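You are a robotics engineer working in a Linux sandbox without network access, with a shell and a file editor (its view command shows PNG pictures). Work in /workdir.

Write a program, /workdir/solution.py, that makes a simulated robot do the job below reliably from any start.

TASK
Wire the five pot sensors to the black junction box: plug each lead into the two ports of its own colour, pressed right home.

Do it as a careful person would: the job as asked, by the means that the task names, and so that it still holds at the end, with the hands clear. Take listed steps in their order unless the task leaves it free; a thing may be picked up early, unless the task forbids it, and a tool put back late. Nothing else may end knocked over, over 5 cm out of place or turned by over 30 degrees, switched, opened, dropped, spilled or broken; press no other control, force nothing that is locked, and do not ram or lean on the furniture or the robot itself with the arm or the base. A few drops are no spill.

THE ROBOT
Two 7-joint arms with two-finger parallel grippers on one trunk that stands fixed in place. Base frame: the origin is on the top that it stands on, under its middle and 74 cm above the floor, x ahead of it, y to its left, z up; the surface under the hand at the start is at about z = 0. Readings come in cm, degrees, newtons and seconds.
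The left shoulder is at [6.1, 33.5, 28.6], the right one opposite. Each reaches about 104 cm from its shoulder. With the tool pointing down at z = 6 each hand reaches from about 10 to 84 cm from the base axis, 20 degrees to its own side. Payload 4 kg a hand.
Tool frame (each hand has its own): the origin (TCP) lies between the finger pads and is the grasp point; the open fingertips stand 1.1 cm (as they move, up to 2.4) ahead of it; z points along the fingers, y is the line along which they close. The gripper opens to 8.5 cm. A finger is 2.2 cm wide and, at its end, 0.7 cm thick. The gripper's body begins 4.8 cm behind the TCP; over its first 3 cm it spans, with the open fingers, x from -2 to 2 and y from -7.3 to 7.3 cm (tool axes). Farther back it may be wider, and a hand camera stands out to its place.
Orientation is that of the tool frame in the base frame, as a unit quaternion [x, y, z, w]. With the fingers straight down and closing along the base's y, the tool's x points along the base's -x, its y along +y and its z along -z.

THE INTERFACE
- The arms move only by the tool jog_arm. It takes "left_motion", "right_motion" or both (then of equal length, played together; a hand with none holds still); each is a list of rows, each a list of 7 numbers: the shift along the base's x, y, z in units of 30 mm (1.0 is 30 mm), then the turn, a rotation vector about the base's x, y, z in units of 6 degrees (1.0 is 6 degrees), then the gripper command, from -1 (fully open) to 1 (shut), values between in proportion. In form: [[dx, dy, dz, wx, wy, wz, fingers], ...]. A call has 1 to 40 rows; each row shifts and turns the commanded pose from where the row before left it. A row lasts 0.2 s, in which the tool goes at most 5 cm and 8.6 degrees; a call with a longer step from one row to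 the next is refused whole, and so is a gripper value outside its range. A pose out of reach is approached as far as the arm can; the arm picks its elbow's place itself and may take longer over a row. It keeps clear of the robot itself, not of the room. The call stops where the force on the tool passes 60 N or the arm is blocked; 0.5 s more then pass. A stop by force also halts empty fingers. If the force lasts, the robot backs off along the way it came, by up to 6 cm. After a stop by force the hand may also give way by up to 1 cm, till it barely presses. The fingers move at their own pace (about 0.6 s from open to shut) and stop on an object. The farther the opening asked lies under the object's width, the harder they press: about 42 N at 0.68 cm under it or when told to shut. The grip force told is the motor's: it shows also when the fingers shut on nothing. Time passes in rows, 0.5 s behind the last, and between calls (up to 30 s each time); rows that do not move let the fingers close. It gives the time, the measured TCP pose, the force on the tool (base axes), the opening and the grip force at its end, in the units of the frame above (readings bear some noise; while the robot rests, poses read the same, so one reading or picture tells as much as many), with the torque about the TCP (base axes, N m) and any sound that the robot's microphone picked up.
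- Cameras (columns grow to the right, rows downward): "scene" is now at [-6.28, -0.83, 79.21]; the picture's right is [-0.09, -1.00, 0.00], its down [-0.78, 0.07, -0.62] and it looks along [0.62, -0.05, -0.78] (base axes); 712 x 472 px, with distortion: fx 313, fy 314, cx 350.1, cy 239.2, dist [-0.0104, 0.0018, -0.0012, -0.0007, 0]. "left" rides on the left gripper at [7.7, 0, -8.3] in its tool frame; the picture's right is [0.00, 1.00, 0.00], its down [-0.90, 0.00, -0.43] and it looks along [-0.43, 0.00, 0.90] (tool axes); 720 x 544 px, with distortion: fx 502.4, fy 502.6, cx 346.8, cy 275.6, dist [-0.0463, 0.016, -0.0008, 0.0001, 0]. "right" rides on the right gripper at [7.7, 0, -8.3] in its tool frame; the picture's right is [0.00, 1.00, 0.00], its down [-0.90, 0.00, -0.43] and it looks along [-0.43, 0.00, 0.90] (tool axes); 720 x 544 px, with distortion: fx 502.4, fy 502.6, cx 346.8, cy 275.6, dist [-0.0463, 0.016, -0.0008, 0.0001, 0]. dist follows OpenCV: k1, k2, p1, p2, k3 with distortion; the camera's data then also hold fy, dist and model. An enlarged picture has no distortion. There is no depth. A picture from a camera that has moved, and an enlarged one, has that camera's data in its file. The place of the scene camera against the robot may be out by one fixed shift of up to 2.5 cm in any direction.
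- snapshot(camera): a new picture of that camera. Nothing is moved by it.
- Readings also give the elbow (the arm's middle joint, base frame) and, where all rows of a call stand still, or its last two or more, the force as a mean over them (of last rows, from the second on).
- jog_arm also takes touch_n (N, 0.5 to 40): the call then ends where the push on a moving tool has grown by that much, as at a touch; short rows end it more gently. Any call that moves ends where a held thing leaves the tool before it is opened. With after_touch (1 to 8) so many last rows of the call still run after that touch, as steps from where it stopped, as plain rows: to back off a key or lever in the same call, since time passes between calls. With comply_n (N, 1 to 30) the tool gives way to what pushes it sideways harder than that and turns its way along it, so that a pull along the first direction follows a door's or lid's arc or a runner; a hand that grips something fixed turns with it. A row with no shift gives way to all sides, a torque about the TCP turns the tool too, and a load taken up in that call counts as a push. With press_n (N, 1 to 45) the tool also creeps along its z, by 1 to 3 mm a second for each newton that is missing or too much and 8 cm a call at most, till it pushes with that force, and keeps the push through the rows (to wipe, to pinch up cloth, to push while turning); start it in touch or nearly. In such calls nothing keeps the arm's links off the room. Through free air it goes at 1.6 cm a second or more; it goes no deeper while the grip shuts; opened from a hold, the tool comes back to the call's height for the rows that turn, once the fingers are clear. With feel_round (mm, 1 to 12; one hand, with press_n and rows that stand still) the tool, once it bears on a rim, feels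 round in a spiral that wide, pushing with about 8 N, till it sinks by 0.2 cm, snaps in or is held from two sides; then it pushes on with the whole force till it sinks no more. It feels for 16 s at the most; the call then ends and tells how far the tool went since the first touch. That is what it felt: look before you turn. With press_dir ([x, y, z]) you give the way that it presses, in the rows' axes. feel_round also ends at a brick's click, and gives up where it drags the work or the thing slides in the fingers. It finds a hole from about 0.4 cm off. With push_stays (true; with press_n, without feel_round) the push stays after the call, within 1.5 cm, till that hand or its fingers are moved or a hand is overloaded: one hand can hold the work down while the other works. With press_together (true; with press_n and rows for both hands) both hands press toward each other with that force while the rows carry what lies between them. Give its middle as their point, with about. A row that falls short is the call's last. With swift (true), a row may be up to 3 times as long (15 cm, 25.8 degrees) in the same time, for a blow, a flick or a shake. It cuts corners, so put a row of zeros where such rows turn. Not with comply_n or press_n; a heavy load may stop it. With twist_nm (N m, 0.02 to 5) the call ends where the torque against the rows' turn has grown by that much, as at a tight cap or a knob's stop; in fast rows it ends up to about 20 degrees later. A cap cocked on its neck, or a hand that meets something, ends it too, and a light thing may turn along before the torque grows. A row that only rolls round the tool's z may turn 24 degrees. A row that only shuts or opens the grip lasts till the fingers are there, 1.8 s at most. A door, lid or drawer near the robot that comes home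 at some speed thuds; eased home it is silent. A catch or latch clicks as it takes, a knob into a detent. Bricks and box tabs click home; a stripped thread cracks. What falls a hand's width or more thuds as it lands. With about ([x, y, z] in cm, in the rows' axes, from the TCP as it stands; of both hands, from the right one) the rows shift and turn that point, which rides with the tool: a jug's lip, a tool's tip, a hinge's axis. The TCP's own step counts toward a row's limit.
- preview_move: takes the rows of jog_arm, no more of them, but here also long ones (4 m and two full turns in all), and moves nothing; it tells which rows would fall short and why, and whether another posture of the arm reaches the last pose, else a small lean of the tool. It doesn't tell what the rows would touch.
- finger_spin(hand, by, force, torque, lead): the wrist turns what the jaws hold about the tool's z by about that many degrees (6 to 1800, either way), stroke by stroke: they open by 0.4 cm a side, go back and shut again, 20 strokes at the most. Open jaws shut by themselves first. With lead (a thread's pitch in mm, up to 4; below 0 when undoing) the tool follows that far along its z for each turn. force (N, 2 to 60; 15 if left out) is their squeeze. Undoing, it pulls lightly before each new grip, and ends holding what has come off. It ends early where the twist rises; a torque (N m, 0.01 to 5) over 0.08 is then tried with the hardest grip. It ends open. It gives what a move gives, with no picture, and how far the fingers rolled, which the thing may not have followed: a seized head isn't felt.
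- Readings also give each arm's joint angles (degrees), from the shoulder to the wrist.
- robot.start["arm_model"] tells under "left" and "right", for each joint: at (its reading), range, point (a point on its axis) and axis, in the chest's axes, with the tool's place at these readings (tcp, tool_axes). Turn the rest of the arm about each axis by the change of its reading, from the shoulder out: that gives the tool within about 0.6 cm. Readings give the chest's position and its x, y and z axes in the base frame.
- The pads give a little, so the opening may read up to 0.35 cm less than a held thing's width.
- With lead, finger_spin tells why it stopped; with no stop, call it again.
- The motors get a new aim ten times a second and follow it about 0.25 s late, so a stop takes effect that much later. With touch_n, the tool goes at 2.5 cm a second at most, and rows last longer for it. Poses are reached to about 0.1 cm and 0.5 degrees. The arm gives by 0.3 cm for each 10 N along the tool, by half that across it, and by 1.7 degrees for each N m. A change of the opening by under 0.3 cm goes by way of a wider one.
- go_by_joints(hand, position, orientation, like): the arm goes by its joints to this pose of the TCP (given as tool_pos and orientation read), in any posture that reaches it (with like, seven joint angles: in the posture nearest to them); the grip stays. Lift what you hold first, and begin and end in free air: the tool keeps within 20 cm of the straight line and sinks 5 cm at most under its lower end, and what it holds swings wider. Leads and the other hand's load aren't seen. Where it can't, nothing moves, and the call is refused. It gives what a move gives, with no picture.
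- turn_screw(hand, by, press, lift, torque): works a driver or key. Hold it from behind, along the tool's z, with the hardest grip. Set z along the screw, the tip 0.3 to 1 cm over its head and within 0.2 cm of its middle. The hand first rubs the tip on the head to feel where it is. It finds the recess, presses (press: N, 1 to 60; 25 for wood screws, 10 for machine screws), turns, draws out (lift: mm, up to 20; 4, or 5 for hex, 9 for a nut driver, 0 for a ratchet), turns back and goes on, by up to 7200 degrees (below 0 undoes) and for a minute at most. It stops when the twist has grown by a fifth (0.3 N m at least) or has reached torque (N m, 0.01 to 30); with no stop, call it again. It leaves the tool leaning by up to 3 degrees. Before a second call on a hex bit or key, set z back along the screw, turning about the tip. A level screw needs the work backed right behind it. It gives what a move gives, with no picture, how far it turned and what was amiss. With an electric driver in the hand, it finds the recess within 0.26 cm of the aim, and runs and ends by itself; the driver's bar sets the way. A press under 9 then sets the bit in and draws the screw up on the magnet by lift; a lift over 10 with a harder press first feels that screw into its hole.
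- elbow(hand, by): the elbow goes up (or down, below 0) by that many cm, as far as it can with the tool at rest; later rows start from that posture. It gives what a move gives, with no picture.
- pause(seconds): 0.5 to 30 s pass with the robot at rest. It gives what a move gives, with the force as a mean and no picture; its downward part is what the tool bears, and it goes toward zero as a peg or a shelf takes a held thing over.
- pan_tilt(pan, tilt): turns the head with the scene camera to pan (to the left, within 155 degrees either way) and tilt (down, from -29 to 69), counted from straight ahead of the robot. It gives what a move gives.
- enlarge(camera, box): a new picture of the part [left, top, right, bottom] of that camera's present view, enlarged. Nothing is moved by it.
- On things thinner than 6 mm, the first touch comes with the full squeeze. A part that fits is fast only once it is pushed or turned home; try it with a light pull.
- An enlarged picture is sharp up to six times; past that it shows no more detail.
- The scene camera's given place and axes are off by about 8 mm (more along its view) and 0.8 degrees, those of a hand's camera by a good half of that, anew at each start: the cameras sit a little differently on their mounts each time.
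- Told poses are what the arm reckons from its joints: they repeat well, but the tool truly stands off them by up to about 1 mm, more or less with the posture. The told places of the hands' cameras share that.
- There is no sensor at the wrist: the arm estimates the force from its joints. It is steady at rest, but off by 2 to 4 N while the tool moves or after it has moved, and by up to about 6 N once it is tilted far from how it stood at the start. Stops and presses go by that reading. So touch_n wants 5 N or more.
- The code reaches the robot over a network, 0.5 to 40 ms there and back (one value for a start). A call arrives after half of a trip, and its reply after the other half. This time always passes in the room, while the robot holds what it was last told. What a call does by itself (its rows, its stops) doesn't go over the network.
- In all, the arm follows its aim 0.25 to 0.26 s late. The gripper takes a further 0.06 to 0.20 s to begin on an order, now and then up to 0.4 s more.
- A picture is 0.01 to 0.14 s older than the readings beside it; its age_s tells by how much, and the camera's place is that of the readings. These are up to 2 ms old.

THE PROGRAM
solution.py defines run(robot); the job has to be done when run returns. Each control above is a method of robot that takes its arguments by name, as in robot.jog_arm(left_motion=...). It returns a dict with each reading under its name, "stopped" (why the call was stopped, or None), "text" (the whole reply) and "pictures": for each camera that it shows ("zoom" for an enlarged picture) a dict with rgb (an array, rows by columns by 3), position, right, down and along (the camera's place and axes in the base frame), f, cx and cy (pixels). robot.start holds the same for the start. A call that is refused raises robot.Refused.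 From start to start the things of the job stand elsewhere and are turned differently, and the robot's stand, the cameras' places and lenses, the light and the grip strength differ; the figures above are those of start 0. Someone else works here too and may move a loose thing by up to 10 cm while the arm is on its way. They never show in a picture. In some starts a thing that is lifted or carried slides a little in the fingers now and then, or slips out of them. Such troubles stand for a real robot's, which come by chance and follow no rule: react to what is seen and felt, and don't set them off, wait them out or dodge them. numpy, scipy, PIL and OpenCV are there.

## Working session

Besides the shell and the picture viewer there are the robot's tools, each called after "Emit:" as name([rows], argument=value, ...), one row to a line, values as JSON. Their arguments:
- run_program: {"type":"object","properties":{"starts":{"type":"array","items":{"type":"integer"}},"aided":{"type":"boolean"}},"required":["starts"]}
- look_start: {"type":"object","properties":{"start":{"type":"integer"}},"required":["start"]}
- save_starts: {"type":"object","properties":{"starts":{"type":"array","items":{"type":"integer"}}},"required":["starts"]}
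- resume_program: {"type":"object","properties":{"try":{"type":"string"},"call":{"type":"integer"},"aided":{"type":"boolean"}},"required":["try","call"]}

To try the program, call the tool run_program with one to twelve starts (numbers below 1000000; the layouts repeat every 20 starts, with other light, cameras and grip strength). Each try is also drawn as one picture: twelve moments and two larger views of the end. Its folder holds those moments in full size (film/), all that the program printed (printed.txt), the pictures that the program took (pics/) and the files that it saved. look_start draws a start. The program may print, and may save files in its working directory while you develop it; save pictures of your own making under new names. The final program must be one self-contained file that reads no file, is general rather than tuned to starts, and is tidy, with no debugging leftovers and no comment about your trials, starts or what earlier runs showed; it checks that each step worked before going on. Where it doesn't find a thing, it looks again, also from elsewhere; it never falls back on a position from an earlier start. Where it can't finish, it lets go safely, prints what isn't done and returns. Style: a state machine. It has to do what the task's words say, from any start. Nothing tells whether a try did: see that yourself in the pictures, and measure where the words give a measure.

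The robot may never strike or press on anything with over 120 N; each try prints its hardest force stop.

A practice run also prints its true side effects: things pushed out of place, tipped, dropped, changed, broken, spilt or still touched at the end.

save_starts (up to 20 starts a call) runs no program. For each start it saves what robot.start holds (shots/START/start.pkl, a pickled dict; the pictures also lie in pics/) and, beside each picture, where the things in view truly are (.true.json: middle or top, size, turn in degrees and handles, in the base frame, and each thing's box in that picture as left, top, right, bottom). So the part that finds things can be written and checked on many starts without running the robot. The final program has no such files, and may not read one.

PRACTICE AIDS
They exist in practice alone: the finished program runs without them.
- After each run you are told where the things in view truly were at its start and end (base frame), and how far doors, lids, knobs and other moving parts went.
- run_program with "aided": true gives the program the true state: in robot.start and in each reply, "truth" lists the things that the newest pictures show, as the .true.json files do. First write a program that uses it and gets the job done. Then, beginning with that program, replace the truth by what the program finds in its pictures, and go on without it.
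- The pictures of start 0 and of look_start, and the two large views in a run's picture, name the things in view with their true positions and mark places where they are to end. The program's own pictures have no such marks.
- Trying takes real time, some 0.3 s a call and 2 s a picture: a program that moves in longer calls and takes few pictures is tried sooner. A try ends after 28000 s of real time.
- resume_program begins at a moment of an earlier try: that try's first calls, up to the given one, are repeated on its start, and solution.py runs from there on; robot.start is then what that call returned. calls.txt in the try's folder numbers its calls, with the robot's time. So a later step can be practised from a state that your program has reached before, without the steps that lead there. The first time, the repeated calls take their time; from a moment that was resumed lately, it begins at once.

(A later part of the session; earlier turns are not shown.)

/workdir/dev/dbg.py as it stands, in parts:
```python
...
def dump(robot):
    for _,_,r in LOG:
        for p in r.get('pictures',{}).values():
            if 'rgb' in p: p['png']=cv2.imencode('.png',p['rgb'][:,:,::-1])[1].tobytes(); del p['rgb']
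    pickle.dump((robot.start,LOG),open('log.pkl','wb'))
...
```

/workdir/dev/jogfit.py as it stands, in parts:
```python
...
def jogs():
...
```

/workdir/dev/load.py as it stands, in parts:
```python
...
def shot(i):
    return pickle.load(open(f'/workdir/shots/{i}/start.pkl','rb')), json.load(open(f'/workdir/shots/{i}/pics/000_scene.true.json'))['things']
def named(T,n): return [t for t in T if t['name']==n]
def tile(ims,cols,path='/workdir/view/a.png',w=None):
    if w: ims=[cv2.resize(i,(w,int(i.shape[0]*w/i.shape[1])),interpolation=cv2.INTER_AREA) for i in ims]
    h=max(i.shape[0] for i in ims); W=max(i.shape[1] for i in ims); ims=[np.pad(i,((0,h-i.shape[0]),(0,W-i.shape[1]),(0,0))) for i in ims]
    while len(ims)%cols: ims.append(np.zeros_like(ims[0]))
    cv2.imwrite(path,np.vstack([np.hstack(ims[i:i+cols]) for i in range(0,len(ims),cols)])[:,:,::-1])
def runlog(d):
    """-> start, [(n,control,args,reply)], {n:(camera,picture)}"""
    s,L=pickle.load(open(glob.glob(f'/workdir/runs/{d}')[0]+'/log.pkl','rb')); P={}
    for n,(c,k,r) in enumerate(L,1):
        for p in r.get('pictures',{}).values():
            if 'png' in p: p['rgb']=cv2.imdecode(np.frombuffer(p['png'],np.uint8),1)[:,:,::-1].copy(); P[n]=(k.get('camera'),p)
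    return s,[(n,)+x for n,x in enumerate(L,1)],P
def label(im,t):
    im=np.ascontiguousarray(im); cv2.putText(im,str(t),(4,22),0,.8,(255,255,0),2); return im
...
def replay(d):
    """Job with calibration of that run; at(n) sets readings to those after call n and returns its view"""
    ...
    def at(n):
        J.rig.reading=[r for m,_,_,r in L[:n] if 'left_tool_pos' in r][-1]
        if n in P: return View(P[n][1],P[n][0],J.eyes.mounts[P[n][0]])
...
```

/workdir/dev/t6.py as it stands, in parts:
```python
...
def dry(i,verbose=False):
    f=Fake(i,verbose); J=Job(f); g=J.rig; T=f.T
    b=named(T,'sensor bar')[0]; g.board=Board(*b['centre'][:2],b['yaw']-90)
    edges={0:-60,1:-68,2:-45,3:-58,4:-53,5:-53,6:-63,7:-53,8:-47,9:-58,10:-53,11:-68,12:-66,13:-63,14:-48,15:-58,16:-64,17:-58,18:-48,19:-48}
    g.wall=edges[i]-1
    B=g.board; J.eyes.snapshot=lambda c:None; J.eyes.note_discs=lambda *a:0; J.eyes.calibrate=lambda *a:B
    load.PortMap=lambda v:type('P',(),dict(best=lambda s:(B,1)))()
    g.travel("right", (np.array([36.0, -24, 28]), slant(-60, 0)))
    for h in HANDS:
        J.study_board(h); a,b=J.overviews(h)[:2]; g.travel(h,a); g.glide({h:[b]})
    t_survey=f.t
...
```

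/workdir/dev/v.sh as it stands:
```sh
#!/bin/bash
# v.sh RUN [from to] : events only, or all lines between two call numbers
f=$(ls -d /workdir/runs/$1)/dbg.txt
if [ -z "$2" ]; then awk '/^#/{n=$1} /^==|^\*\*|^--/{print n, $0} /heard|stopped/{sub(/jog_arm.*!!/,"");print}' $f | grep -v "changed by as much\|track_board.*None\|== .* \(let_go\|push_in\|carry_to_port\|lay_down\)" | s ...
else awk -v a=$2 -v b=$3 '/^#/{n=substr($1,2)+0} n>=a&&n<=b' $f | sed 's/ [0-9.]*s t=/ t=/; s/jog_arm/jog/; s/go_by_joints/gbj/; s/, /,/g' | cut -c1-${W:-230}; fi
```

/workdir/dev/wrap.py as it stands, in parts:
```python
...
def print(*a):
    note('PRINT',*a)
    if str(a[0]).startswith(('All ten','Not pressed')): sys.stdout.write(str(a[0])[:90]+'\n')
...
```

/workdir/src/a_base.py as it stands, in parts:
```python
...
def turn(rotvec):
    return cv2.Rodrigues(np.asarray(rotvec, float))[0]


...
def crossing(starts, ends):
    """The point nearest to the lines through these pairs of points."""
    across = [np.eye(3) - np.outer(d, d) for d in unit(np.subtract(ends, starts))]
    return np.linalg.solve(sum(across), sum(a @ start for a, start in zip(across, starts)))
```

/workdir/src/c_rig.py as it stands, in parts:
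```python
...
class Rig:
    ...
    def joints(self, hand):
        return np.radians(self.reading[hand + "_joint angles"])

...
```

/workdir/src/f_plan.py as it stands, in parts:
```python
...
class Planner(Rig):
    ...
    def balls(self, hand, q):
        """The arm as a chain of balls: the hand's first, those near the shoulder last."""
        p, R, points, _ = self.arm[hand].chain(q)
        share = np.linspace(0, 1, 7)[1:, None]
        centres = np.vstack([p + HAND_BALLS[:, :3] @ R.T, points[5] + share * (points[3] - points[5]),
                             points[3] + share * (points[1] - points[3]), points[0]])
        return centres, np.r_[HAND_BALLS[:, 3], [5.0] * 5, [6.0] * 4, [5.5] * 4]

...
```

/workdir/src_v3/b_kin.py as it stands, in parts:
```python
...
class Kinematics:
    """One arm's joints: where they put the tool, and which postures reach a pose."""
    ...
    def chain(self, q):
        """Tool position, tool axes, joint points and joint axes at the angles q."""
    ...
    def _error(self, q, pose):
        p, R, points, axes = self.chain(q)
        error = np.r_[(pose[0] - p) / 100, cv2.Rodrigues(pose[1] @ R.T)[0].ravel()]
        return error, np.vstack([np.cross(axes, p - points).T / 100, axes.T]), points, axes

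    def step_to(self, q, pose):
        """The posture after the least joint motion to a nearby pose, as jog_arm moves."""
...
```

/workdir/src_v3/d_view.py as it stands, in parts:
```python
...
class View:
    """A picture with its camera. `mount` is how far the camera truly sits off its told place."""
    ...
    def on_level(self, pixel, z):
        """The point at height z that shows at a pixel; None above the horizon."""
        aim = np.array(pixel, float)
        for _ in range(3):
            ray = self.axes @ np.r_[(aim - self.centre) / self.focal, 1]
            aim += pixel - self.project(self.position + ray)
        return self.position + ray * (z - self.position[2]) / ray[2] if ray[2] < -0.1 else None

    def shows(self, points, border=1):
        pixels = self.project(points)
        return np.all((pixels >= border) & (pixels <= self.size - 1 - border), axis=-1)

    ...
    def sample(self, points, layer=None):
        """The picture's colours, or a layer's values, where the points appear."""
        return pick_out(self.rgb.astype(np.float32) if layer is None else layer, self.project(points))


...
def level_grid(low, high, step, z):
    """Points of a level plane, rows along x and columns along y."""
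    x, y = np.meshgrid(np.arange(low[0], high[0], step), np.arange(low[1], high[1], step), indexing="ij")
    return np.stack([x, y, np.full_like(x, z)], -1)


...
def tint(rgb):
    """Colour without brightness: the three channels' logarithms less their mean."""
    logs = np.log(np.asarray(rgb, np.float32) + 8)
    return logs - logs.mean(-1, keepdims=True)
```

```bash
cd /workdir; W=260 dev/v.sh 021_start171 107 113 | cut -c1-260; echo; W=200 dev/v.sh 021_start172 108 111; W=200 dev/v.sh 021_start172 190 192; cd dev; python - <<'E'
from load import *
ims=[]
for r in ('021_start171','021_start172','021_start173','021_start174'):
    s,L,P=runlog(r); ims.append(label(s['pictures']['scene']['rgb'].copy(),r))
tile(ims,2)
E
```

```text
#107 enlarge 1.2s
-- plug_lag['right','right','green'] -> 0.04 TRUTH [53.1,-13.9,5.1]t0 [48.8,-1.9,5.3]t1
#108 jog t=214.6 R[52.82,-3.6,27.06] F[-1.2,-0.5,1.4] w2.65/0.0 J[22,37,-20,63,12,82,116]
== red pick_up held={}
#109 jog t=215.9 L[39.98,47.97,30.03] F[1.8,2.1,1.1] w2.79/0.0 J[-66,16,-53,96,13,74,-70]
#110 gbj t=218.1 L[39.24,48.02,31.56] F[-0.8,0.9,6.2] w2.79/0.0 J[-47,15,-30,90,7,83,-50] !! the left forearm leant on something,up to 47 N | stopped (left hand): the arm was blocked (hand on something outside); the commanded pose is now the measured one
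** pick_up raised Trouble: the left hand was stopped: stopped (left hand): the arm was blocked (hand on something outside); the commanded pose is now the measured one
PRINT red,pick_up: the left hand was stopped: stopped (left hand): the arm was blocked (hand on something outside); the commanded pose is now the measured one
== red recover held={}
#111 pause t=219.6
#112 jog t=220.8 R[52.81,-3.58,27.04] F[-0.6,0.3,0.8] w2.83/0.0 J[22,37,-20,63,12,82,116]
== red pick_up held={}
#113 gbj t=222.4 L[39.54,47.6,31.71] F[-0.3,-0.5,1.0] w2.79/0.0 J[-40,17,-20,86,3,88,-42] !! stopped (left hand): the force on the tool passed its limit at 60 N (the readings are from after the stop); the commanded pose is now the measured one
** pick_up raised Trouble: the left hand was stopped: stopped (left hand): the force on the tool passed its limit at 60 N (the readings are from after the stop); the commanded pose is now the measured one
PRINT red,pick_up: the left hand was stopped: stopped (left hand): the force on the tool passed its limit at 60 N (the readings are from after the stop); the commanded pose is now the measured one
== red recover held={}

#108 jog t=206.3 R[52.59,-2.85,26.98] F[-0.1,-0.4,-1.4] w2.62/0.1 J[21,38,-24,63,15,82,118]
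== red pick_up held={}
#109 jog t=207.5 L[40.02,48.01,30.03] F[0.8,2.7,-0.3] w2.75/0.0 J[-66,16,-54,96,14,75,-71]
#110 gbj t=209.6 L[41.96,47.44,29.37] F[1.6,-0.3,-2.3] w2.75/0.1 J[-50,14,-30,95,2,72,-52] !! stopped (left hand): the force on the tool passed its limit at 64 N (the readings are from after the stop)
** pick_up raised Trouble: the left hand was stopped: stopped (left hand): the force on the tool passed its limit at 64 N (the readings are from after the stop); the commanded pose is now the measured
PRINT red,pick_up: the left hand was stopped: stopped (left hand): the force on the tool passed its limit at 64 N (the readings are from after the stop); the commanded pose is now the measured one
== red recover held={}
#111 pause t=211.1
#190 gbj t=365.1 L[52.2,37.03,24.62] F[2.3,1.5,1.2] w2.82/0.1 J[1,32,1,76,8,84,33]
#191 snapshot 1.4s
#192 gbj t=370.1 L[42.61,46.0,12.16] F[0.6,0.1,-0.6] w2.82/0.0 J[-24,31,1,103,-9,56,116] !! the left forearm leant on something,up to 24 N | stopped (left hand): the arm was blocked; the commanded pos
** pick_up raised Trouble: the left hand was stopped: stopped (left hand): the arm was blocked; the commanded pose is now the measured one
PRINT white,pick_up: the left hand was stopped: stopped (left hand): the arm was blocked; the commanded pose is now the measured one
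== white recover held={}
```

View /workdir/view/a.png

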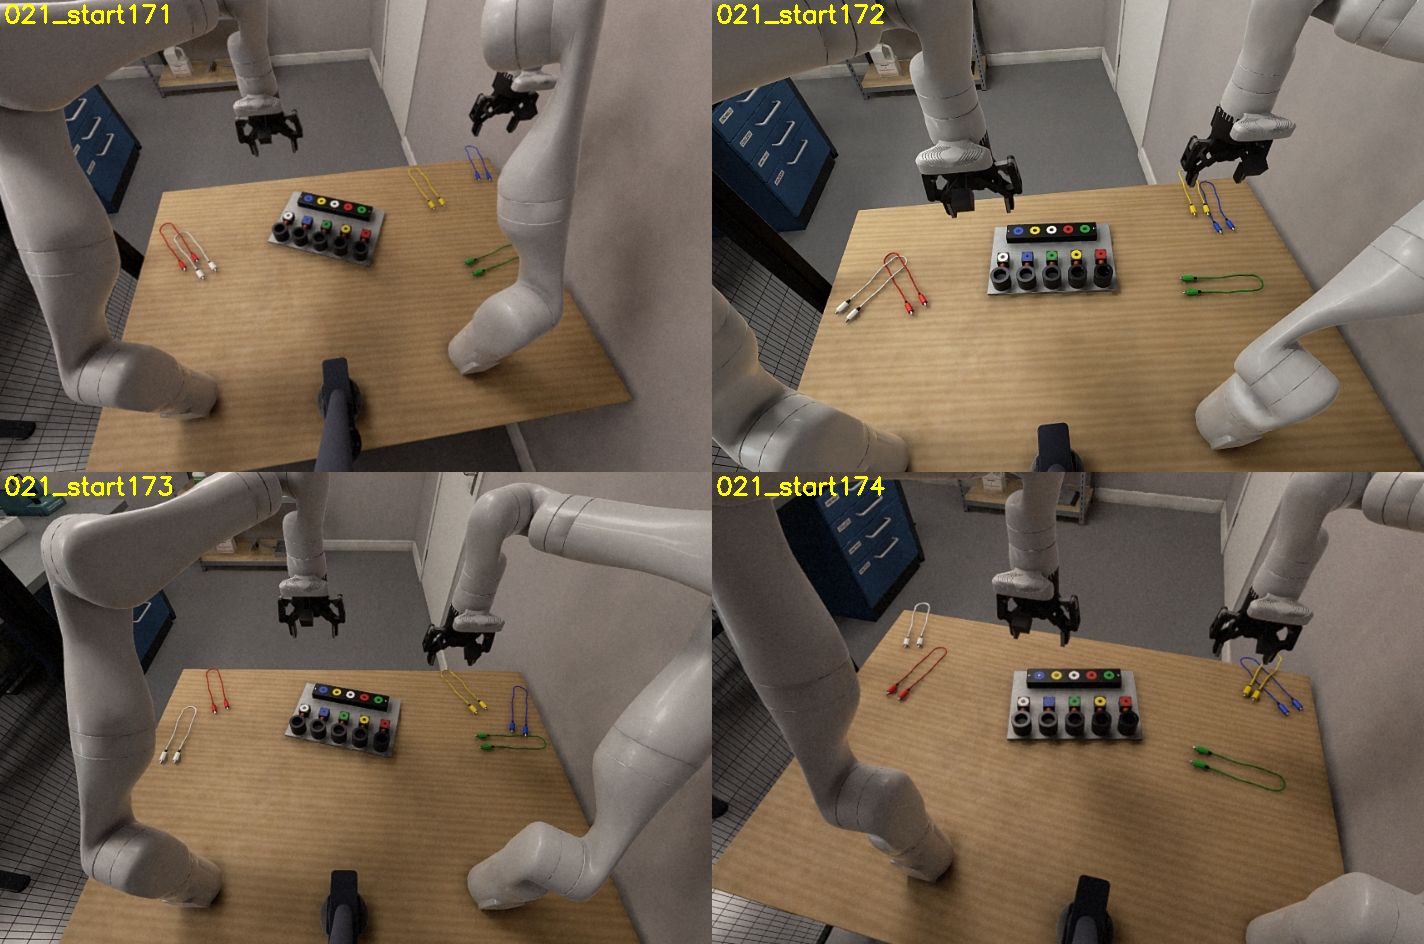

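```bash
cd /workdir; ls runs/021_start171/film runs/021_start171 | head -40; cd dev; python - <<'E'
from load import *
import subprocess
s,L,P=runlog('021_start171')
print([(n,P[n][0]) for n in sorted(P)][:16])
E
```

```text
runs/021_start171:
cal.pkl
calls.txt
dbg.txt
film
film.png
log.pkl
pics
printed.txt
solution.py
states.pkl

runs/021_start171/film:
00_0s.png
01_27s.png
02_54s.png
03_80s.png
04_107s.png
05_133s.png
06_181s.png
07_228s.png
08_286s.png
09_362s.png
10_453s.png
11_546s.png
[(1, 'scene'), (5, 'left'), (7, 'left'), (9, 'left'), (11, 'left'), (13, 'left'), (16, 'left'), (18, 'left'), (20, 'right'), (22, 'right'), (24, 'right'), (26, 'right'), (28, 'right'), (31, 'right'), (33, 'right'), (36, 'right')]
```

View /workdir/runs/021_start171/film.png

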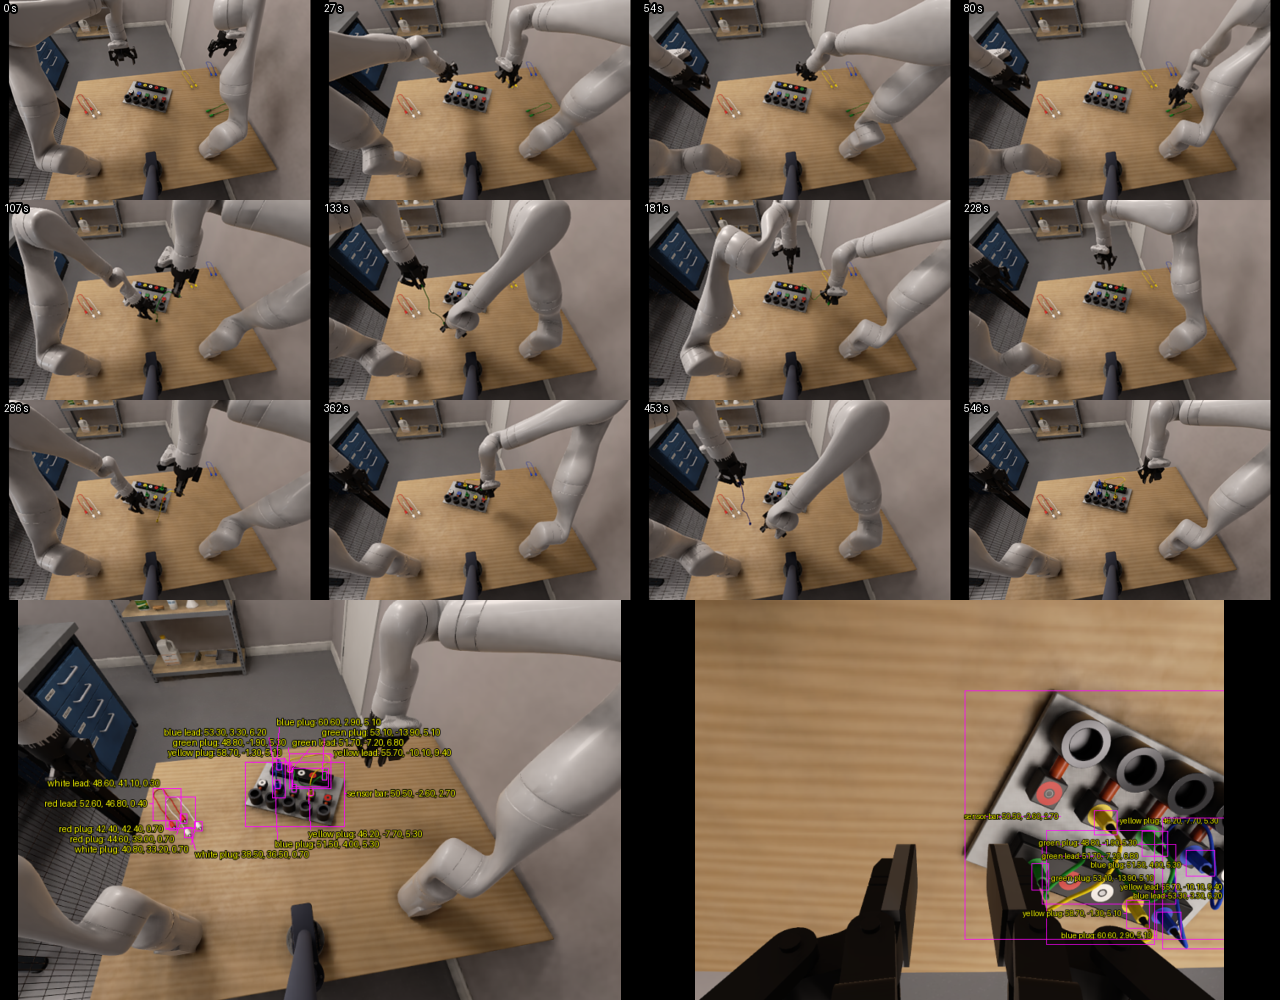

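```bash
cd /workdir/dev; python - <<'E'
from load import *
ims=[]
for r in ('021_start171','021_start172','021_start173'):
    s,L,P=runlog(r)
    ns=[n for n in sorted(P) if P[n][0]=='left' and L[n-1][1]=='snapshot'][5:7]
    for n in ns: ims.append(label(P[n][1]['rgb'].copy(),f"{r[-3:]} #{n} {np.round(P[n][1]['position'])}"))
tile(ims,2,w=600)
E
```

```text
(no output)
```

View /workdir/view/a.png

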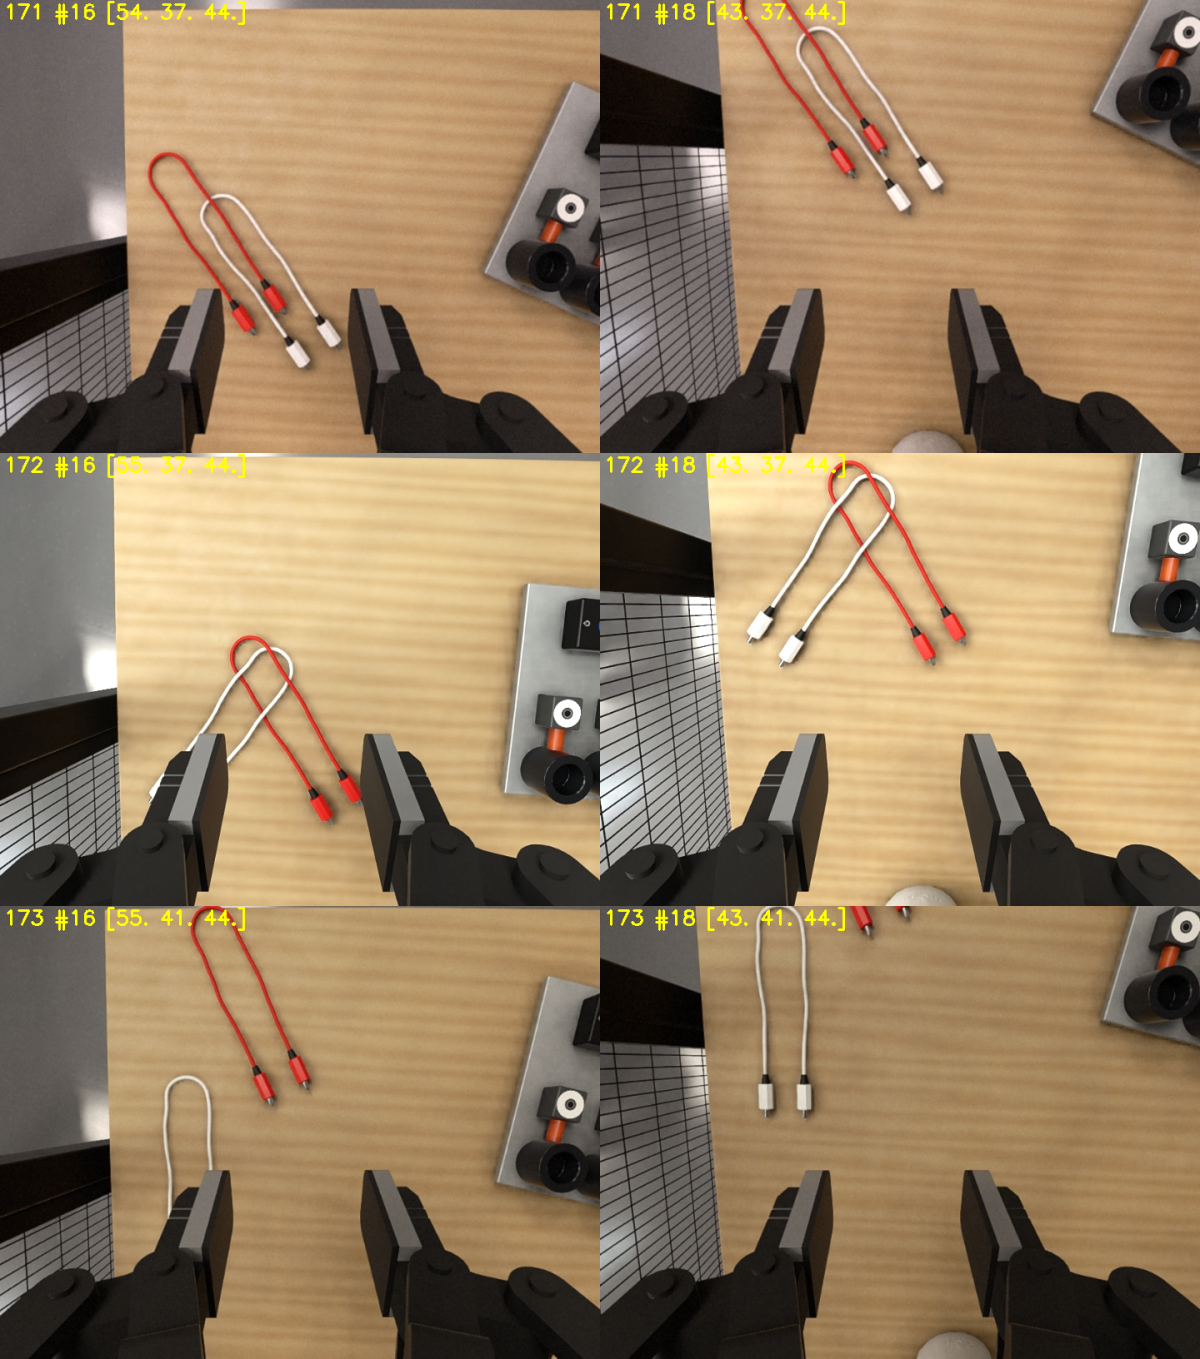

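```bash
cd /workdir/dev; cat > t13.py <<'E'
from load import *
def edges(view):
    grid = level_grid((15, -95), (68, 95), 0.25, 0.0)
    colour = tint(view.sample(grid)); warmth = np.where(view.shows(grid), colour[..., 0] - colour[..., 2], np.nan)
    warmth = np.nanpercentile(np.vstack([warmth, np.zeros(warmth.shape[1])]), 87, axis=0)
    rise = np.convolve(warmth, np.r_[np.ones(12), -np.ones(12)] / 12, "valid"); y=grid[0,12:12+len(rise),1]
    return y[np.where(y<-36,rise,-9).argmax()], y[np.where(y>40,rise,9).argmin()], -np.where(y>40,rise,9).min()
for r,pts in (('021_start171',{16:[(60,253),(60,322)],18:[(60,74),(60,146)]}),('021_start172',{16:[(60,252),(60,322)],18:[(60,67),(60,140)]})):
    J,L,at=replay(r)
    for k in (0,1):
        A=[];B=[]
        for n,p in pts.items():
            v=at(n); g=v.on_level(np.array(p[k])*1.2,0); A.append(v.position*[1,1,0]); B.append(g)
        print(r,'post edge',k,crossing(np.array(A),np.array(B)) if 1 else '')
    print(' left edges',[np.round(edges(at(n))[1:],2) for n in (1,16,18)],'right',edges(at(33))[0],edges(at(1))[0],'board',J.rig.board.origin, 'wall',J.rig.wall)
    for n,c,k,rep in L:
        if 'left_tool_pos' in rep and 'left' in rep['text'].split('elbow')[-1] and ('leant' in rep['text'] or 'passed its' in rep['text']) and c!='pause':
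            at(n); C,R=J.rig.balls('left',J.rig.joints('left')); i=(C[:,1]+R).argmax(); print('  ',n,i,C[i].round(1),round((C[:,1]+R).max(),1),end=';')
    print()
for i in range(20):
    s,T=shot(i); v=View(s['pictures']['scene'],'scene',np.zeros(6)); b=named(T,'sensor bar')[0]['centre']; e=edges(v)
    print(i,'board',b[:2],'edges',np.round(e,2),'width',e[1]-e[0],'maxplug y',max(t['centre'][1] for t in T if 'plug' in t['name']), 'elbow',s['left_elbow'][1],s['right_elbow'][1])
E
python t13.py 2>&1 | grep -v Warn | cut -c1-700
```

```text
021_start171 post edge 0 [50.07 57.94  0.  ]
021_start171 post edge 1 [43.73 58.32  0.  ]
Traceback (most recent call last):
  File "/workdir/dev/t13.py", line 15, in <module>
    print(' left edges',[np.round(edges(at(n))[1:],2) for n in (1,16,18)],'right',edges(at(33))[0],edges(at(1))[0],'board',J.rig.board.origin, 'wall',J.rig.wall)
                                        ~~^^^
  File "/workdir/dev/load.py", line 34, in at
    J.rig.reading=[r for m,_,_,r in L[:n] if 'left_tool_pos' in r][-1]
                  ~~~~~~~~~~~~~~~~~~~~~~~~~~~~~~~~~~~~~~~~~~~~~~~~^^^^
IndexError: list index out of range
```

```bash
cd /workdir/dev; sed -i "s/J.rig.reading=\[r for m/J.rig.reading=([s]+[r for m/; s/if 'left_tool_pos' in r\]\[-1\]/if 'left_tool_pos' in r])[-1]/" load.py; python t13.py 2>&1 | grep -v "Warn\|return" | cut -c1-600
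```

```text
021_start171 post edge 0 [50.07 57.94  0.  ]
021_start171 post edge 1 [43.73 58.32  0.  ]
 left edges [array([55.75,  0.35]), array([70.  ,  0.54]), array([68.  ,  0.46])] right -68.0 -69.25 board [50.48 -2.6   0.  ] wall -69.0
   110 7 [43.4 55.9 41.3] 58.7;   113 7 [44.8 55.9 40.6] 58.7;   115 9 [42.6 54.8 47. ] 58.6;   117 9 [42.8 54.7 46.9] 58.5;   119 9 [43.1 54.8 46.9] 58.6;   121 9 [43.6 54.7 46.6] 58.5;   123 9 [43.6 54.7 46.6] 58.5;   125 9 [43.6 54.7 46.6] 58.5;   127 9 [43.7 54.6 46.5] 58.4;   129 9 [43.8 54.5 46.5] 58.3;   131 9 [43.8 54.5 46.5] 58.3;   133 9 [43.8 54.5 46.5] 58.3;   135 9 [44.1 54.5 46.4] 58.3;   137 9 [44.1 54.4 46.4] 58.2;   139 9 [44.1 54.4 46.3] 58.2;   141 9 [44.1 54.4 46.3] 58.2;   143 9 [44.1 54.4 46.3] 58.2;   144 9 [44.1 54.4 46.3] 58.2;   145 9 [44.1 54.4 46.3] 58.2;   146 9 [4
021_start172 post edge 0 [50.15 56.82  0.  ]
021_start172 post edge 1 [43.87 57.07  0.  ]
 left edges [array([55.5 ,  0.32]), array([68.25,  0.41]), array([66.5 ,  0.46])] right -68.0 -69.0 board [49.79 -3.22  0.  ] wall -69.0
   110 7 [44.2 55.9 39.3] 58.7;   192 12 [46.1 51.8 42.4] 57.1;   194 12 [46.1 51.7 42.8] 57.0;   198 12 [39.  53.6 47.3] 58.9;   200 12 [38.1 51.3 56.8] 56.6;   202 12 [38.9 53.6 48.1] 58.9;   204 12 [38.  51.2 56.8] 56.5;   206 12 [38.6 53.6 48.9] 58.9;   210 12 [38.7 53.6 49. ] 58.9;   212 12 [38.1 51.3 56.8] 56.6;   214 12 [39.1 53.6 47.4] 58.9;   218 12 [38.8 53.6 48.9] 58.9;   220 12 [38.8 53.6 48.9] 58.9;   222 12 [38.8 53.6 48.9] 58.9;   224 12 [38.8 53.6 48.9] 58.9;   225 12 [38.8 53.6 48.9] 58.9;   226 12 [38.8 53.6 48.9] 58.9;   227 12 [39.  53.6 48.8] 58.9;   228 12 [42.  34.3 50.6
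0 board [54.3, 4.0] edges [-62.25  66.     0.17] width 128.25 maxplug y 49.5 elbow 31.7 -49.12
1 board [50.5, -4.9] edges [-66.    57.75   0.28] width 123.75 maxplug y 38.6 elbow 22.5 -48.3
2 board [53.0, 17.0] edges [-42.75  82.5    0.26] width 125.25 maxplug y 65.8 elbow 45.38 -40.09
3 board [52.7, 5.2] edges [-57.    67.75   0.3 ] width 124.75 maxplug y 47.4 elbow 33.91 -43.49
4 board [52.5, 12.8] edges [-53.25  70.25   0.2 ] width 123.5 maxplug y 61.8 elbow 34.41 -33.7
5 board [50.2, 10.1] edges [-54.75  67.25   0.27] width 122.0 maxplug y 66.9 elbow 32.71 -42.9
6 board [53.4, -0.9] edges [-62.    63.5    0.23] width 125.5 maxplug y 51.0 elbow 27.71 -46.6
7 board [53.1, 10.0] edges [-53.5   68.75   0.23] width 122.25 maxplug y 55.6 elbow 38.1 -45.31
8 board [50.4, 13.8] edges [-49.25  74.25   0.28] width 123.5 maxplug y 62.2 elbow 34.09 -39.6
9 board [50.1, 2.5] edges [-57.    66.5    0.27] width 123.5 maxplug y 47.0 elbow 34.3 -46.39
10 board [51.2, 11.3] edges [-50.75  73.25   0.21] width 124.0 maxplug y 63.6 elbow 36.59 -35.8
11 board [50.5, -2.6] edges [-69.25  55.5    0.32] width 124.75 maxplug y 42.4 elbow 30.2 -55.9
12 board [49.8, -3.2] edges [-64.    58.75   0.38] width 122.75 maxplug y 50.0 elbow 29.9 -51.1
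13 board [53.3, 0.5] edges [-64.75  60.25   0.28] width 125.0 maxplug y 53.5 elbow 32.49 -23.0
14 board [49.9, 13.1] edges [-47.    78.25   0.29] width 125.25 maxplug y 66.4 elbow 44.4 -31.98
15 board [55.0, 3.7] edges [-58.75  65.     0.32] width 123.75 maxplug y 55.8 elbow 34.99 -52.01
16 board [51.3, -3.7] edges [-67.75  56.     0.25] width 123.75 maxplug y 42.2 elbow 25.39 -22.59
17 board [50.2, 3.4] edges [-60.    63.25   0.2 ] width 123.25 maxplug y 57.2 elbow 34.1 -22.5
18 board [51.5, 14.2] edges [-46.    76.5    0.25] width 122.5 maxplug y 65.6 elbow 37.91 -35.21
19 board [50.9, 17.1] edges [-44.75  80.75   0.26] width 125.5 maxplug y 67.5 elbow 35.61 -31.79
```

```bash
cd /workdir; W=135 dev/v.sh 021_start162 120 146 | grep -v "enlarge\|snapshot" | sed 's/ F\[[^]]*\] w[0-9./]*//g'; echo; W=150 dev/v.sh 021_start167 118 143 | grep -v "enlarge\|snapshot"| sed 's/ F\[[^]]*\] w[0-9./]*//g'; grep -h " elbow " runs/021*/dbg.txt | head -5 | cut -c1-200
```

```text
#121 jog t=239.1 R[28.47,14.72,8.34] J[58,39,-25,120,104,35,50]
-- standing_plug['right'] -> Plug([31.28 17.04  2.3 ],[-0.02 -0.01 -1.  ]) TRUTH [39.1,22.8,36.7]t90 [31.4,17.1,2.3]t4
#123 jog t=240.1 R[28.91,14.89,8.34] J[58,39,-24,118,100,33,54]
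#124 jog t=241.8 R[30.85,16.7,4.22] J[57,46,-23,115,108,33,49]
#125 jog t=242.9 R[30.85,16.7,4.23] J[57,46,-23,114,108,34,49]
#126 jog t=244.9 L[47.3,29.71,32.98] J[17,14,16,86,-4,80,139] R[25.63,11.51,16.0]
== red lay_down held={'left': 'Plug([-0.01 -0.    2.07],[-1.   -0.    0.01])','right': 'Plug([ 0.61 -0.    1.91],[ 0.58 -0.    0.82])'}
#127 jog t=248.6 L[31.18,2.67,12.66] J[59,25,12,112,-7,43,42] R[33.7,-25.93,17.01]
#128 jog t=250.9 L[31.21,2.71,2.78] J[56,38,8,117,-10,26,45] R[33.66,-25.78,14.03] 
#129 jog t=252.1 L[31.21,2.71,2.77] J[56,38,8,117,-10,26,45]
#130 jog t=253.6 L[31.21,6.7,16.71] J[56,18,12,114,-5,48,44]
== red hand_over held={'right': 'Plug([ 0.61 -0.    1.91],[ 0.58 -0.    0.82])'}
#131 gbj t=259.4 L[33.34,2.71,12.97] J[27,26,1,122,-53,38,-57]
#132 jog t=263.5 R[26.83,-7.43,37.59] J[-16,15,-84,90,15,88,132]
#133 jog t=264.4 R[26.83,-7.62,36.9] J[-15,16,-83,91,16,87,132]
#134 jog t=267.5 R[26.89,-7.49,35.3] J[-16,16,-83,94,16,84,131]
#135 jog t=272.4 R[24.78,-15.17,34.39] J[-51,19,-116,105,18,84,132] !! the right upper arm leant on something
#136 jog t=273.6 R[24.78,-15.17,34.39] J[-51,19,-116,105,18,84,132] !! the right upper arm leant on something
#138 jog t=274.7 L[36.43,-1.26,11.58] J[24,33,-2,116,-59,40,-52] !! the right upper arm leant on something,up 
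#140 jog t=276.1 L[29.97,-1.7,8.28] J[23,35,-11,127,-76,28,-35] !! the right upper arm leant on something,up t
-- standing_plug['left'] -> Plug([28.7  -5.02  2.23],[ 0.24 -0.   -0.97]) TRUTH [28.7,-5.0,2.2]t15 [24.4,-15.3,32.4]t37
#142 jog t=277.5 L[28.49,-1.78,8.37] J[31,31,-10,136,-112,21,-1] !! the right upper arm leant on something,up
#143 jog t=279.2 L[28.47,-4.55,4.1] J[41,39,-3,134,-127,27,10] !! the right upper arm leant on something,up t
#144 jog t=280.4 L[28.47,-4.54,4.12] J[41,39,-3,134,-127,27,10] !! the right upper arm leant on something,up 
#145 jog t=281.3 L[28.7,-4.18,4.62] J[38,38,-5,133,-122,24,7] R[24.89,-15.42,34.52]
** hand_over raised Trouble: the move was stopped: stopped in row 2 (right hand): the arm was blocked (upper arm on something outside);
PRINT red,hand_over: the move was stopped: stopped in row 2 (right hand): the arm was blocked (upper arm on something outside); the com
== red recover held={'left': 'Plug([0.66 0.   1.84],[0.57 0.   0.82])','right': 'Plug([ 0.61 -0.    1.91],[ 0.58 -0.    0.82])'}
#146 pause t=282.8 !! the right upper arm leant on something,up to 8 N | hardest press of base,trunk or arm so far: 60 N

#118 jog t=239.8 L[38.51,22.26,37.68] J[25,4,8,90,-1,87,123]
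#120 jog t=241.1 R[30.5,8.43,11.63] J[52,30,-24,128,106,30,50]
#122 jog t=242.4 R[28.24,14.25,8.22] J[59,39,-24,120,104,35,49]
-- standing_plug['right'] -> Plug([31.04 16.54  2.29],[-0.03  0.07 -1.  ]) TRUTH [31.1,16.5,2.3]t4 [38.6,22.3,35.5]t76
#124 jog t=243.4 R[28.58,14.0,8.25] J[54,40,-28,124,115,36,39]
#125 jog t=245.1 R[30.72,16.0,4.18] J[52,47,-28,119,121,37,37]
#126 jog t=246.2 R[30.72,16.0,4.18] J[52,47,-28,119,121,37,37]
#127 jog t=248.4 L[47.28,29.74,32.93] J[15,14,14,86,-3,80,139] R[25.61,11.55,16.06] J[38,37,-53,1
== red lay_down held={'left': 'Plug([0.   0.   2.25],[-0.96 -0.    0.27])','right': 'Plug([0.63 0.   1.88],[ 0.57 -0.    0.82])'}
#128 jog t=252.1 L[31.22,2.74,13.2] J[58,25,10,111,-6,45,41] R[33.68,-25.88,16.96] J[-39,20,-66,
#129 jog t=254.4 L[31.27,2.83,3.22] J[54,37,6,117,-9,27,44] R[33.69,-25.9,13.95] J[-33,24,-60,128,
#130 jog t=255.6 L[31.26,2.83,3.21] J[54,37,6,117,-9,27,44]
#131 jog t=257.1 L[31.2,6.8,17.25] J[54,17,11,114,-4,49,44]
== red hand_over held={'right': 'Plug([0.63 0.   1.88],[ 0.57 -0.    0.82])'}
#132 gbj t=262.8 L[33.32,2.69,13.0] J[27,26,2,122,-53,39,-56]
#133 jog t=266.9 R[26.84,-7.47,37.66] J[-15,15,-83,90,15,88,132]
#134 jog t=267.9 R[26.83,-7.46,36.83] J[-15,15,-82,91,15,87,132]
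#135 jog t=271.0 R[26.85,-7.44,35.29] J[-15,16,-82,94,16,84,132]
#136 jog t=275.9 R[24.81,-15.17,34.42] J[-51,19,-115,105,17,84,133]
#137 jog t=277.0 R[24.8,-15.17,34.42] J[-51,19,-115,105,17,84,133]
#139 jog t=278.1 L[36.99,-2.57,11.51] J[26,34,-1,114,-58,40,-54]
-- standing_plug['left'] -> Plug([30.   -6.04  2.27],[-0.12 -0.14 -0.98]) TRUTH [24.4,-15.3,32.4]t39 [30.0,-6.2,2.2]t10
#141 jog t=279.2 L[33.27,2.78,13.08] J[26,26,1,123,-54,38,-55]
#142 jog t=282.8 R[21.37,-19.45,32.96] J[-60,26,-130,113,21,85,125] !! the right upper arm leant on something,up to 66 N | ha
** hand_over raised Trouble: the move was stopped: stopped in row 15 (right hand): the arm was blocked (upper arm on something outside); the commanded
PRINT red,hand_over: the move was stopped: stopped in row 15 (right hand): the arm was blocked (upper arm on something outside); the commanded pose is
== red recover held={'right': 'Plug([0.63 0.   1.88],[ 0.57 -0.    0.82])'}
#143 pause t=284.3 !! the right upper arm leant on something,up to 6 N | hardest press of base,trunk or arm so far: 66 N
#217 elbow 3.3s t=423.3 R[26.83, -7.52, 37.65] F[0.8, 0.8, 0.2] w1.41/30.6 J[-11, 10, -72, 90, 9, 87, 139]
#234 elbow 4.4s t=445.1 R[35.04, -25.75, 31.92] F[-0.7, -1.9, -1.2] w1.4/42.6 J[-67, 7, -87, 104, 8, 76, 144]
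#370 elbow 6.1s t=713.4 R[35.13, -25.75, 31.9] F[-0.4, -0.3, 0.2] w1.36/40.0 J[-66, 8, -87, 104, 9, 76, 143]
```

```bash
cd /workdir/dev; cat > t14.py <<'E'
from load import *
import sys
def calls(r):
    s,L=pickle.load(open(glob.glob(f'/workdir/runs/{r}')[0]+'/log.pkl','rb')); prev=s; K={h:Kinematics(s,h) for h in HANDS}
    for n,(c,k,rep) in enumerate(L,1):
        if 'left_tool_pos' not in rep: continue
        if c=='jog_arm' and not rep['stopped'] and 'leant' not in rep['text'] and len(k)<=2 and 'press_n' not in k and 'touch_n' not in k:
            for h in HANDS:
                if h+'_motion' in k: yield n,h,K[h],np.radians(prev[h+'_joint angles']),np.array(k[h+'_motion']),np.radians(rep[h+'_joint angles'])
        prev=rep
def sim(K,q,rows):
    p,R=K.chain(q)[:2]
    for m in rows:
        p,R=p+3*m[:3],turn(np.radians(6*m[3:6]))@R; q2=K.step_to(q,(p,R)); q=q if q2 is None else q2
    return q
if __name__=='__main__':
  for r in sys.argv[1:]:
    for n,h,K,q0,rows,q1 in calls(r):
        q=sim(K,q0,rows); e=K.chain(q)[2][3]-K.chain(q1)[2][3]
        if np.linalg.norm(e)>4: print(n,h[0],len(rows),np.degrees(q0).round().astype(int),'real',np.degrees(q1).round().astype(int),'model',np.degrees(q).round().astype(int),'elbow',K.chain(q1)[2][3].round(),K.chain(q)[2][3].round())
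E
python t14.py 021_start166 | sed 's/  */ /g; s/\. / /g; s/\.\]/]/g' | head -50; python -c "
from load import *
s,T=shot(0); print(np.array(s['arm_model']['right']['range']).T)"
```

```text
132 r 6 [ 53 46 -25 116 114 32 44] real [ 38 37 -52 103 52 54 95] model [ 46 32 -38 103 42 48 103] elbow [ 26 -18 63] [ 22 -18 65]
[[-175. -126. -175.    2. -175. -117. -175.]
 [ 175.  126.  175.  145.  175.  117.  175.]]
```

```bash
cd /workdir/dev; python t14.py 021_start162 021_start167 021_start163 021_start160| sed 's/  */ /g; s/\. / /g; s/\.\]/]/g' | head -30; python t6.py 2 2>&1 | awk '/== red hand_over/{c++} c>=1' | grep -v "^  *\[" | cut -c1-130 | sed -n '1,34p' | grep "right\|=="
```

```text
126 r 6 [ 57 46 -23 114 108 34 49] real [ 38 38 -54 103 53 56 95] model [ 46 32 -40 103 43 49 102] elbow [ 26 -18 62] [ 22 -18 64]
290 r 6 [ 40 53 -37 123 137 44 30] real [ 38 37 -52 102 52 55 96] model [ 46 32 -39 103 43 49 102] elbow [ 26 -18 62] [ 22 -18 64]
127 r 6 [ 52 47 -28 119 121 37 37] real [ 38 37 -53 103 53 55 95] model [ 47 32 -38 103 42 48 103] elbow [ 26 -18 62] [ 21 -18 65]
173 r 12 [ -96 -3 -104 103 -3 76 160] real [-115 -28 -140 101 -21 58 176] model [-107 -32 -126 101 -29 62 183] elbow [ 13 -14 65] [ 11 -11 64]
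133 r 6 [ 56 46 -24 116 112 34 45] real [ 38 37 -53 103 52 54 95] model [ 46 32 -38 103 43 48 103] elbow [ 26 -18 63] [ 22 -18 65]
210 r 6 [ 54 46 -25 115 111 32 47] real [ 38 37 -53 104 53 54 95] model [ 46 32 -39 103 43 49 103] elbow [ 26 -18 63] [ 22 -18 64]
331 r 6 [ 61 48 -22 114 109 39 46] real [ 38 37 -53 103 53 55 95] model [ 46 32 -39 103 43 49 102] elbow [ 26 -18 62] [ 22 -18 64]
155 r 21 [-14 12 -76 94 12 83 136] real [ -55 17 -116 105 15 83 136] model [-32 -14 -58 105 -12 83 177] elbow [ 11 -43 69] [ -4 -28 69]
165 l 6 [ 42 38 -2 134 -126 26 10] real [ -6 46 -75 109 -139 -54 31] model [ 47 23 10 111 -26 46 -85] elbow [36 37 58] [17 21 67]
330 r 6 [ 64 50 -20 114 112 44 44] real [ 36 39 -57 103 56 58 93] model [ 46 32 -39 103 43 48 103] elbow [ 28 -18 62] [ 22 -18 64]
== red hand_over
  jog right [55. 18. 27.] [ 49.  54. -11.  32.  23.  85. 125.] elbow [29. -8. 54.]
  joints right [24. 10. 13.] [ 57.  28. -29. 123.  81.  33.  68.] 92 deg elbow [ 17. -17.  66.]
  jog right [31.  8. 11.] [ 52.  31. -23. 129. 112.  30.  46.] elbow [ 20. -16.  65.]
  jog right [28. 14.  8.] [ 59.  38. -23. 121. 105.  34.  47.] elbow [ 20. -11.  62.]
  jog right [31. 16.  4.] [ 58.  46. -22. 118. 113.  35.  43.] elbow [22. -8. 58.]
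  jog right [31. 16.  4.] [ 58.  46. -22. 118. 113.  35.  43.] elbow [22. -8. 58.]
  jog right [26. 12. 16.] [ 47.  31. -37. 103.  41.  48. 104.] elbow [ 21. -18.  65.]
== red lay_down
  jog right [ 34. -26.  17.] [-16.  11. -34. 125.   9.  46. 143.] elbow [ 13. -36.  70.]
  jog right [ 34. -26.  14.] [-13.  16. -33. 128.  13.  39. 138.] elbow [ 16. -36.  69.]
== red hand_over
  jog right [27. -8. 38.] [  3.   5. -52.  90.   4.  86. 145.] elbow [  9. -34.  71.]
  jog right [27. -8. 37.] [  3.   5. -52.  92.   4.  85. 145.] elbow [ 10. -34.  71.]
  jog right [27. -8. 35.] [  3.   6. -52.  94.   5.  82. 144.] elbow [ 10. -34.  70.]
  jog right [ 25. -15.  34.] [ -7.  -9. -41. 105.  -6.  81. 166.] elbow [ -1. -33.  70.]
  jog right [ 25. -15.  34.] [ -7.  -9. -41. 105.  -6.  81. 166.] elbow [ -1. -33.  70.]
  jog right [ 35. -26.  32.] [-17.   0. -31. 104.   0.  76. 153.] elbow [  6. -34.  71.]
```

```bash
cd /workdir/dev; cat > t15.py <<'E'
from t14 import *
rows_=[]
for r in ['021_start%d'%i for i in (160,162,163,166,167,170,173)]:
    for n,h,K,q0,rows,q1 in calls(r):
        if np.abs(rows[:,:6]).sum()<0.5: continue
        q=sim(K,q0,rows); J=K._error(q1,K.chain(q1)[:2])[1]; nv=np.linalg.svd(J)[2][-1]; nv*=np.sign(nv[0])
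        rows_.append((r[-3:],n,h,len(rows),np.degrees(q0),np.degrees(q1),np.degrees(q),np.degrees(nv@(q1-q)),nv))
pickle.dump(rows_,open('/tmp/jogs.pkl','wb'))
big=[x for x in rows_ if abs(x[7])>5]
print(len(rows_),len(big))
seen=set()
for x in big:
    key=(x[2],*(np.round(x[5]/25).astype(int)))
    if key in seen: continue
    seen.add(key); print(x[0],x[1],x[2][0],x[3],x[4].round().astype(int),x[5].round().astype(int),x[6].round().astype(int),round(x[7]))
E
python t15.py | sed 's/  */ /g' | head -40
```

```text
1399 108
160 45 r 4 [ 9 3 10 103 -1 52 1] [ 4 -10 3 112 1 63 -1] [ 10 -10 8 112 2 64 -2] -8
160 69 l 6 [ 29 42 -15 123 -96 18 -19] [ 57 23 24 111 -32 49 -79] [ 48 23 12 111 -27 47 -84] 17
160 91 r 2 [ 54 41 -22 114 102 30 58] [ 47 46 -33 97 66 41 101] [ 52 44 -25 97 60 36 105] -13
160 146 r 6 [ 61 47 -20 112 100 36 58] [ 40 36 -50 103 50 53 97] [ 45 32 -40 103 43 49 102] -15
160 155 r 21 [-14 12 -76 94 12 83 136] [ -55 17 -116 105 15 83 136] [-32 -14 -58 105 -12 83 177] 16
160 165 l 6 [ 42 38 -2 134 -126 26 10] [ -6 46 -75 109 -139 -54 31] [ 47 23 10 111 -26 46 -85] 26
160 193 r 12 [ 56 37 10 108 54 37 61] [ 23 46 -23 47 16 90 115] [ 25 45 -18 48 13 89 117] -7
160 256 l 6 [ 41 33 -8 121 -69 13 -54] [ 26 46 -34 118 -81 -8 -37] [ 28 45 -31 118 -78 -5 -40] -7
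160 308 l 1 [ 24 36 -10 123 -71 29 -40] [ 35 33 -2 122 -66 29 -51] [ 32 33 -6 122 -63 27 -54] 6
160 330 l 6 [ 40 6 29 94 -4 81 -50] [ 34 14 36 90 -9 78 -36] [ 31 14 33 90 -8 78 -38] 5
160 330 r 6 [ 64 50 -20 114 112 44 44] [ 36 39 -57 103 56 58 93] [ 46 32 -39 103 43 48 103] -29
162 32 r 4 [ 17 4 7 102 4 53 -12] [ 13 -9 -1 111 4 63 -15] [ 19 -9 4 111 5 64 -16] -9
162 65 l 21 [ 50 0 24 98 0 82 -66] [ 46 6 36 94 -4 81 -50] [ 41 6 30 94 -3 81 -51] 7
162 126 l 6 [ 20 4 4 87 -1 89 124] [ 17 14 16 86 -4 80 139] [ 12 14 10 86 -2 80 138] 9
162 126 r 6 [ 57 46 -23 114 108 34 49] [ 38 38 -54 103 53 56 95] [ 46 32 -40 103 43 49 102] -22
162 198 r 2 [ 57 38 -25 124 108 35 45] [ 54 38 -26 112 75 33 82] [ 57 38 -23 112 72 31 84] -6
162 217 l 2 [ 29 35 -12 127 -81 26 -35] [ 34 37 -2 140 -119 38 11] [ 27 37 -12 139 -123 33 16] 14
162 261 r 8 [ 25 -1 -15 93 0 89 35] [29 -5 -7 96 -1 89 39] [ 23 -5 -12 96 -1 89 40] 8
162 287 r 2 [ 56 39 -24 119 105 33 51] [ 40 44 -38 127 130 42 30] [ 45 42 -31 128 135 38 23] -13
163 53 l 2 [ 24 36 -11 123 -72 28 -41] [ 34 38 1 112 -55 42 -64] [ 32 38 -2 112 -53 40 -66] 6
163 78 r 2 [ 59 40 -23 116 101 33 54] [ 48 42 -31 106 73 32 89] [ 51 41 -27 106 69 29 91] -8
163 186 r 12 [ 63 36 10 111 54 38 56] [ 24 42 -22 55 15 86 114] [ 26 41 -17 55 11 85 116] -7
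163 220 r 21 [-11 10 -71 94 10 83 138] [-20 -11 -50 105 -8 82 171] [-27 -12 -55 105 -10 82 174] 9
166 32 r 4 [ -6 4 7 101 -7 53 17] [-13 -8 4 110 -4 64 19] [ -8 -9 8 111 -3 64 17] -7
166 276 r 8 [ 18 -1 -21 92 0 89 35] [ 9 -5 -24 96 -2 89 41] [ 16 -5 -18 96 -2 89 41] -9
166 305 l 6 [ 42 6 32 94 -4 81 -50] [ 36 15 39 90 -9 79 -36] [ 33 14 35 90 -8 79 -37] 5
167 57 r 15 [ 6 -1 -4 104 0 77 65] [ 44 36 -22 95 16 52 13] [ 46 35 -18 96 13 51 15] -5
167 173 r 12 [ -96 -3 -104 103 -3 76 160] [-115 -28 -140 101 -21 58 176] [-107 -32 -126 101 -29 62 183] -20
167 358 r 19 [-20 -11 -50 105 -9 82 171] [ 4 -6 -21 107 -2 79 175] [-22 -8 -43 107 -5 79 181] 35
167 419 l 2 [ 24 35 -12 127 -78 27 -34] [ 36 36 3 117 -58 40 -61] [ 32 36 -3 117 -55 37 -64] 9
170 127 l 6 [ 17 4 0 87 0 88 123] [ 12 14 10 86 -3 80 138] [ 8 14 5 86 -1 80 137] 7
170 143 l 2 [ 24 35 -11 128 -78 28 -34] [ 32 32 -8 136 -112 25 0] [ 28 32 -13 136 -116 22 4] 9
170 316 r 10 [61 42 6 96 53 35 75] [ 36 54 -23 32 26 91 127] [ 37 53 -18 31 22 91 129] -6
173 57 r 15 [137 4 134 105 -3 78 72] [ 93 44 59 98 -41 63 64] [206 -41 133 97 34 57 0] 7
173 71 l 19 [ 35 6 24 94 -3 80 -52] [ 31 8 32 95 -4 78 -39] [ 28 8 28 95 -4 78 -39] 5
173 226 l 2 [ 31 37 -12 120 -75 25 -45] [ 32 37 -12 131 -118 27 4] [ 27 38 -18 131 -122 23 9] 11
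173 270 r 8 [ 11 -1 -29 92 0 89 35] [ 14 -5 -20 96 -1 88 41] [ 8 -5 -26 96 -2 89 42] 9
173 299 l 6 [ 35 6 23 94 -2 81 -52] [ 30 14 31 90 -7 78 -38] [ 27 13 26 90 -6 78 -40] 6
173 350 l 6 [ 15 4 -2 87 0 88 123] [ 10 14 8 86 -2 80 137] [ 7 14 3 86 -1 80 136] 6
```

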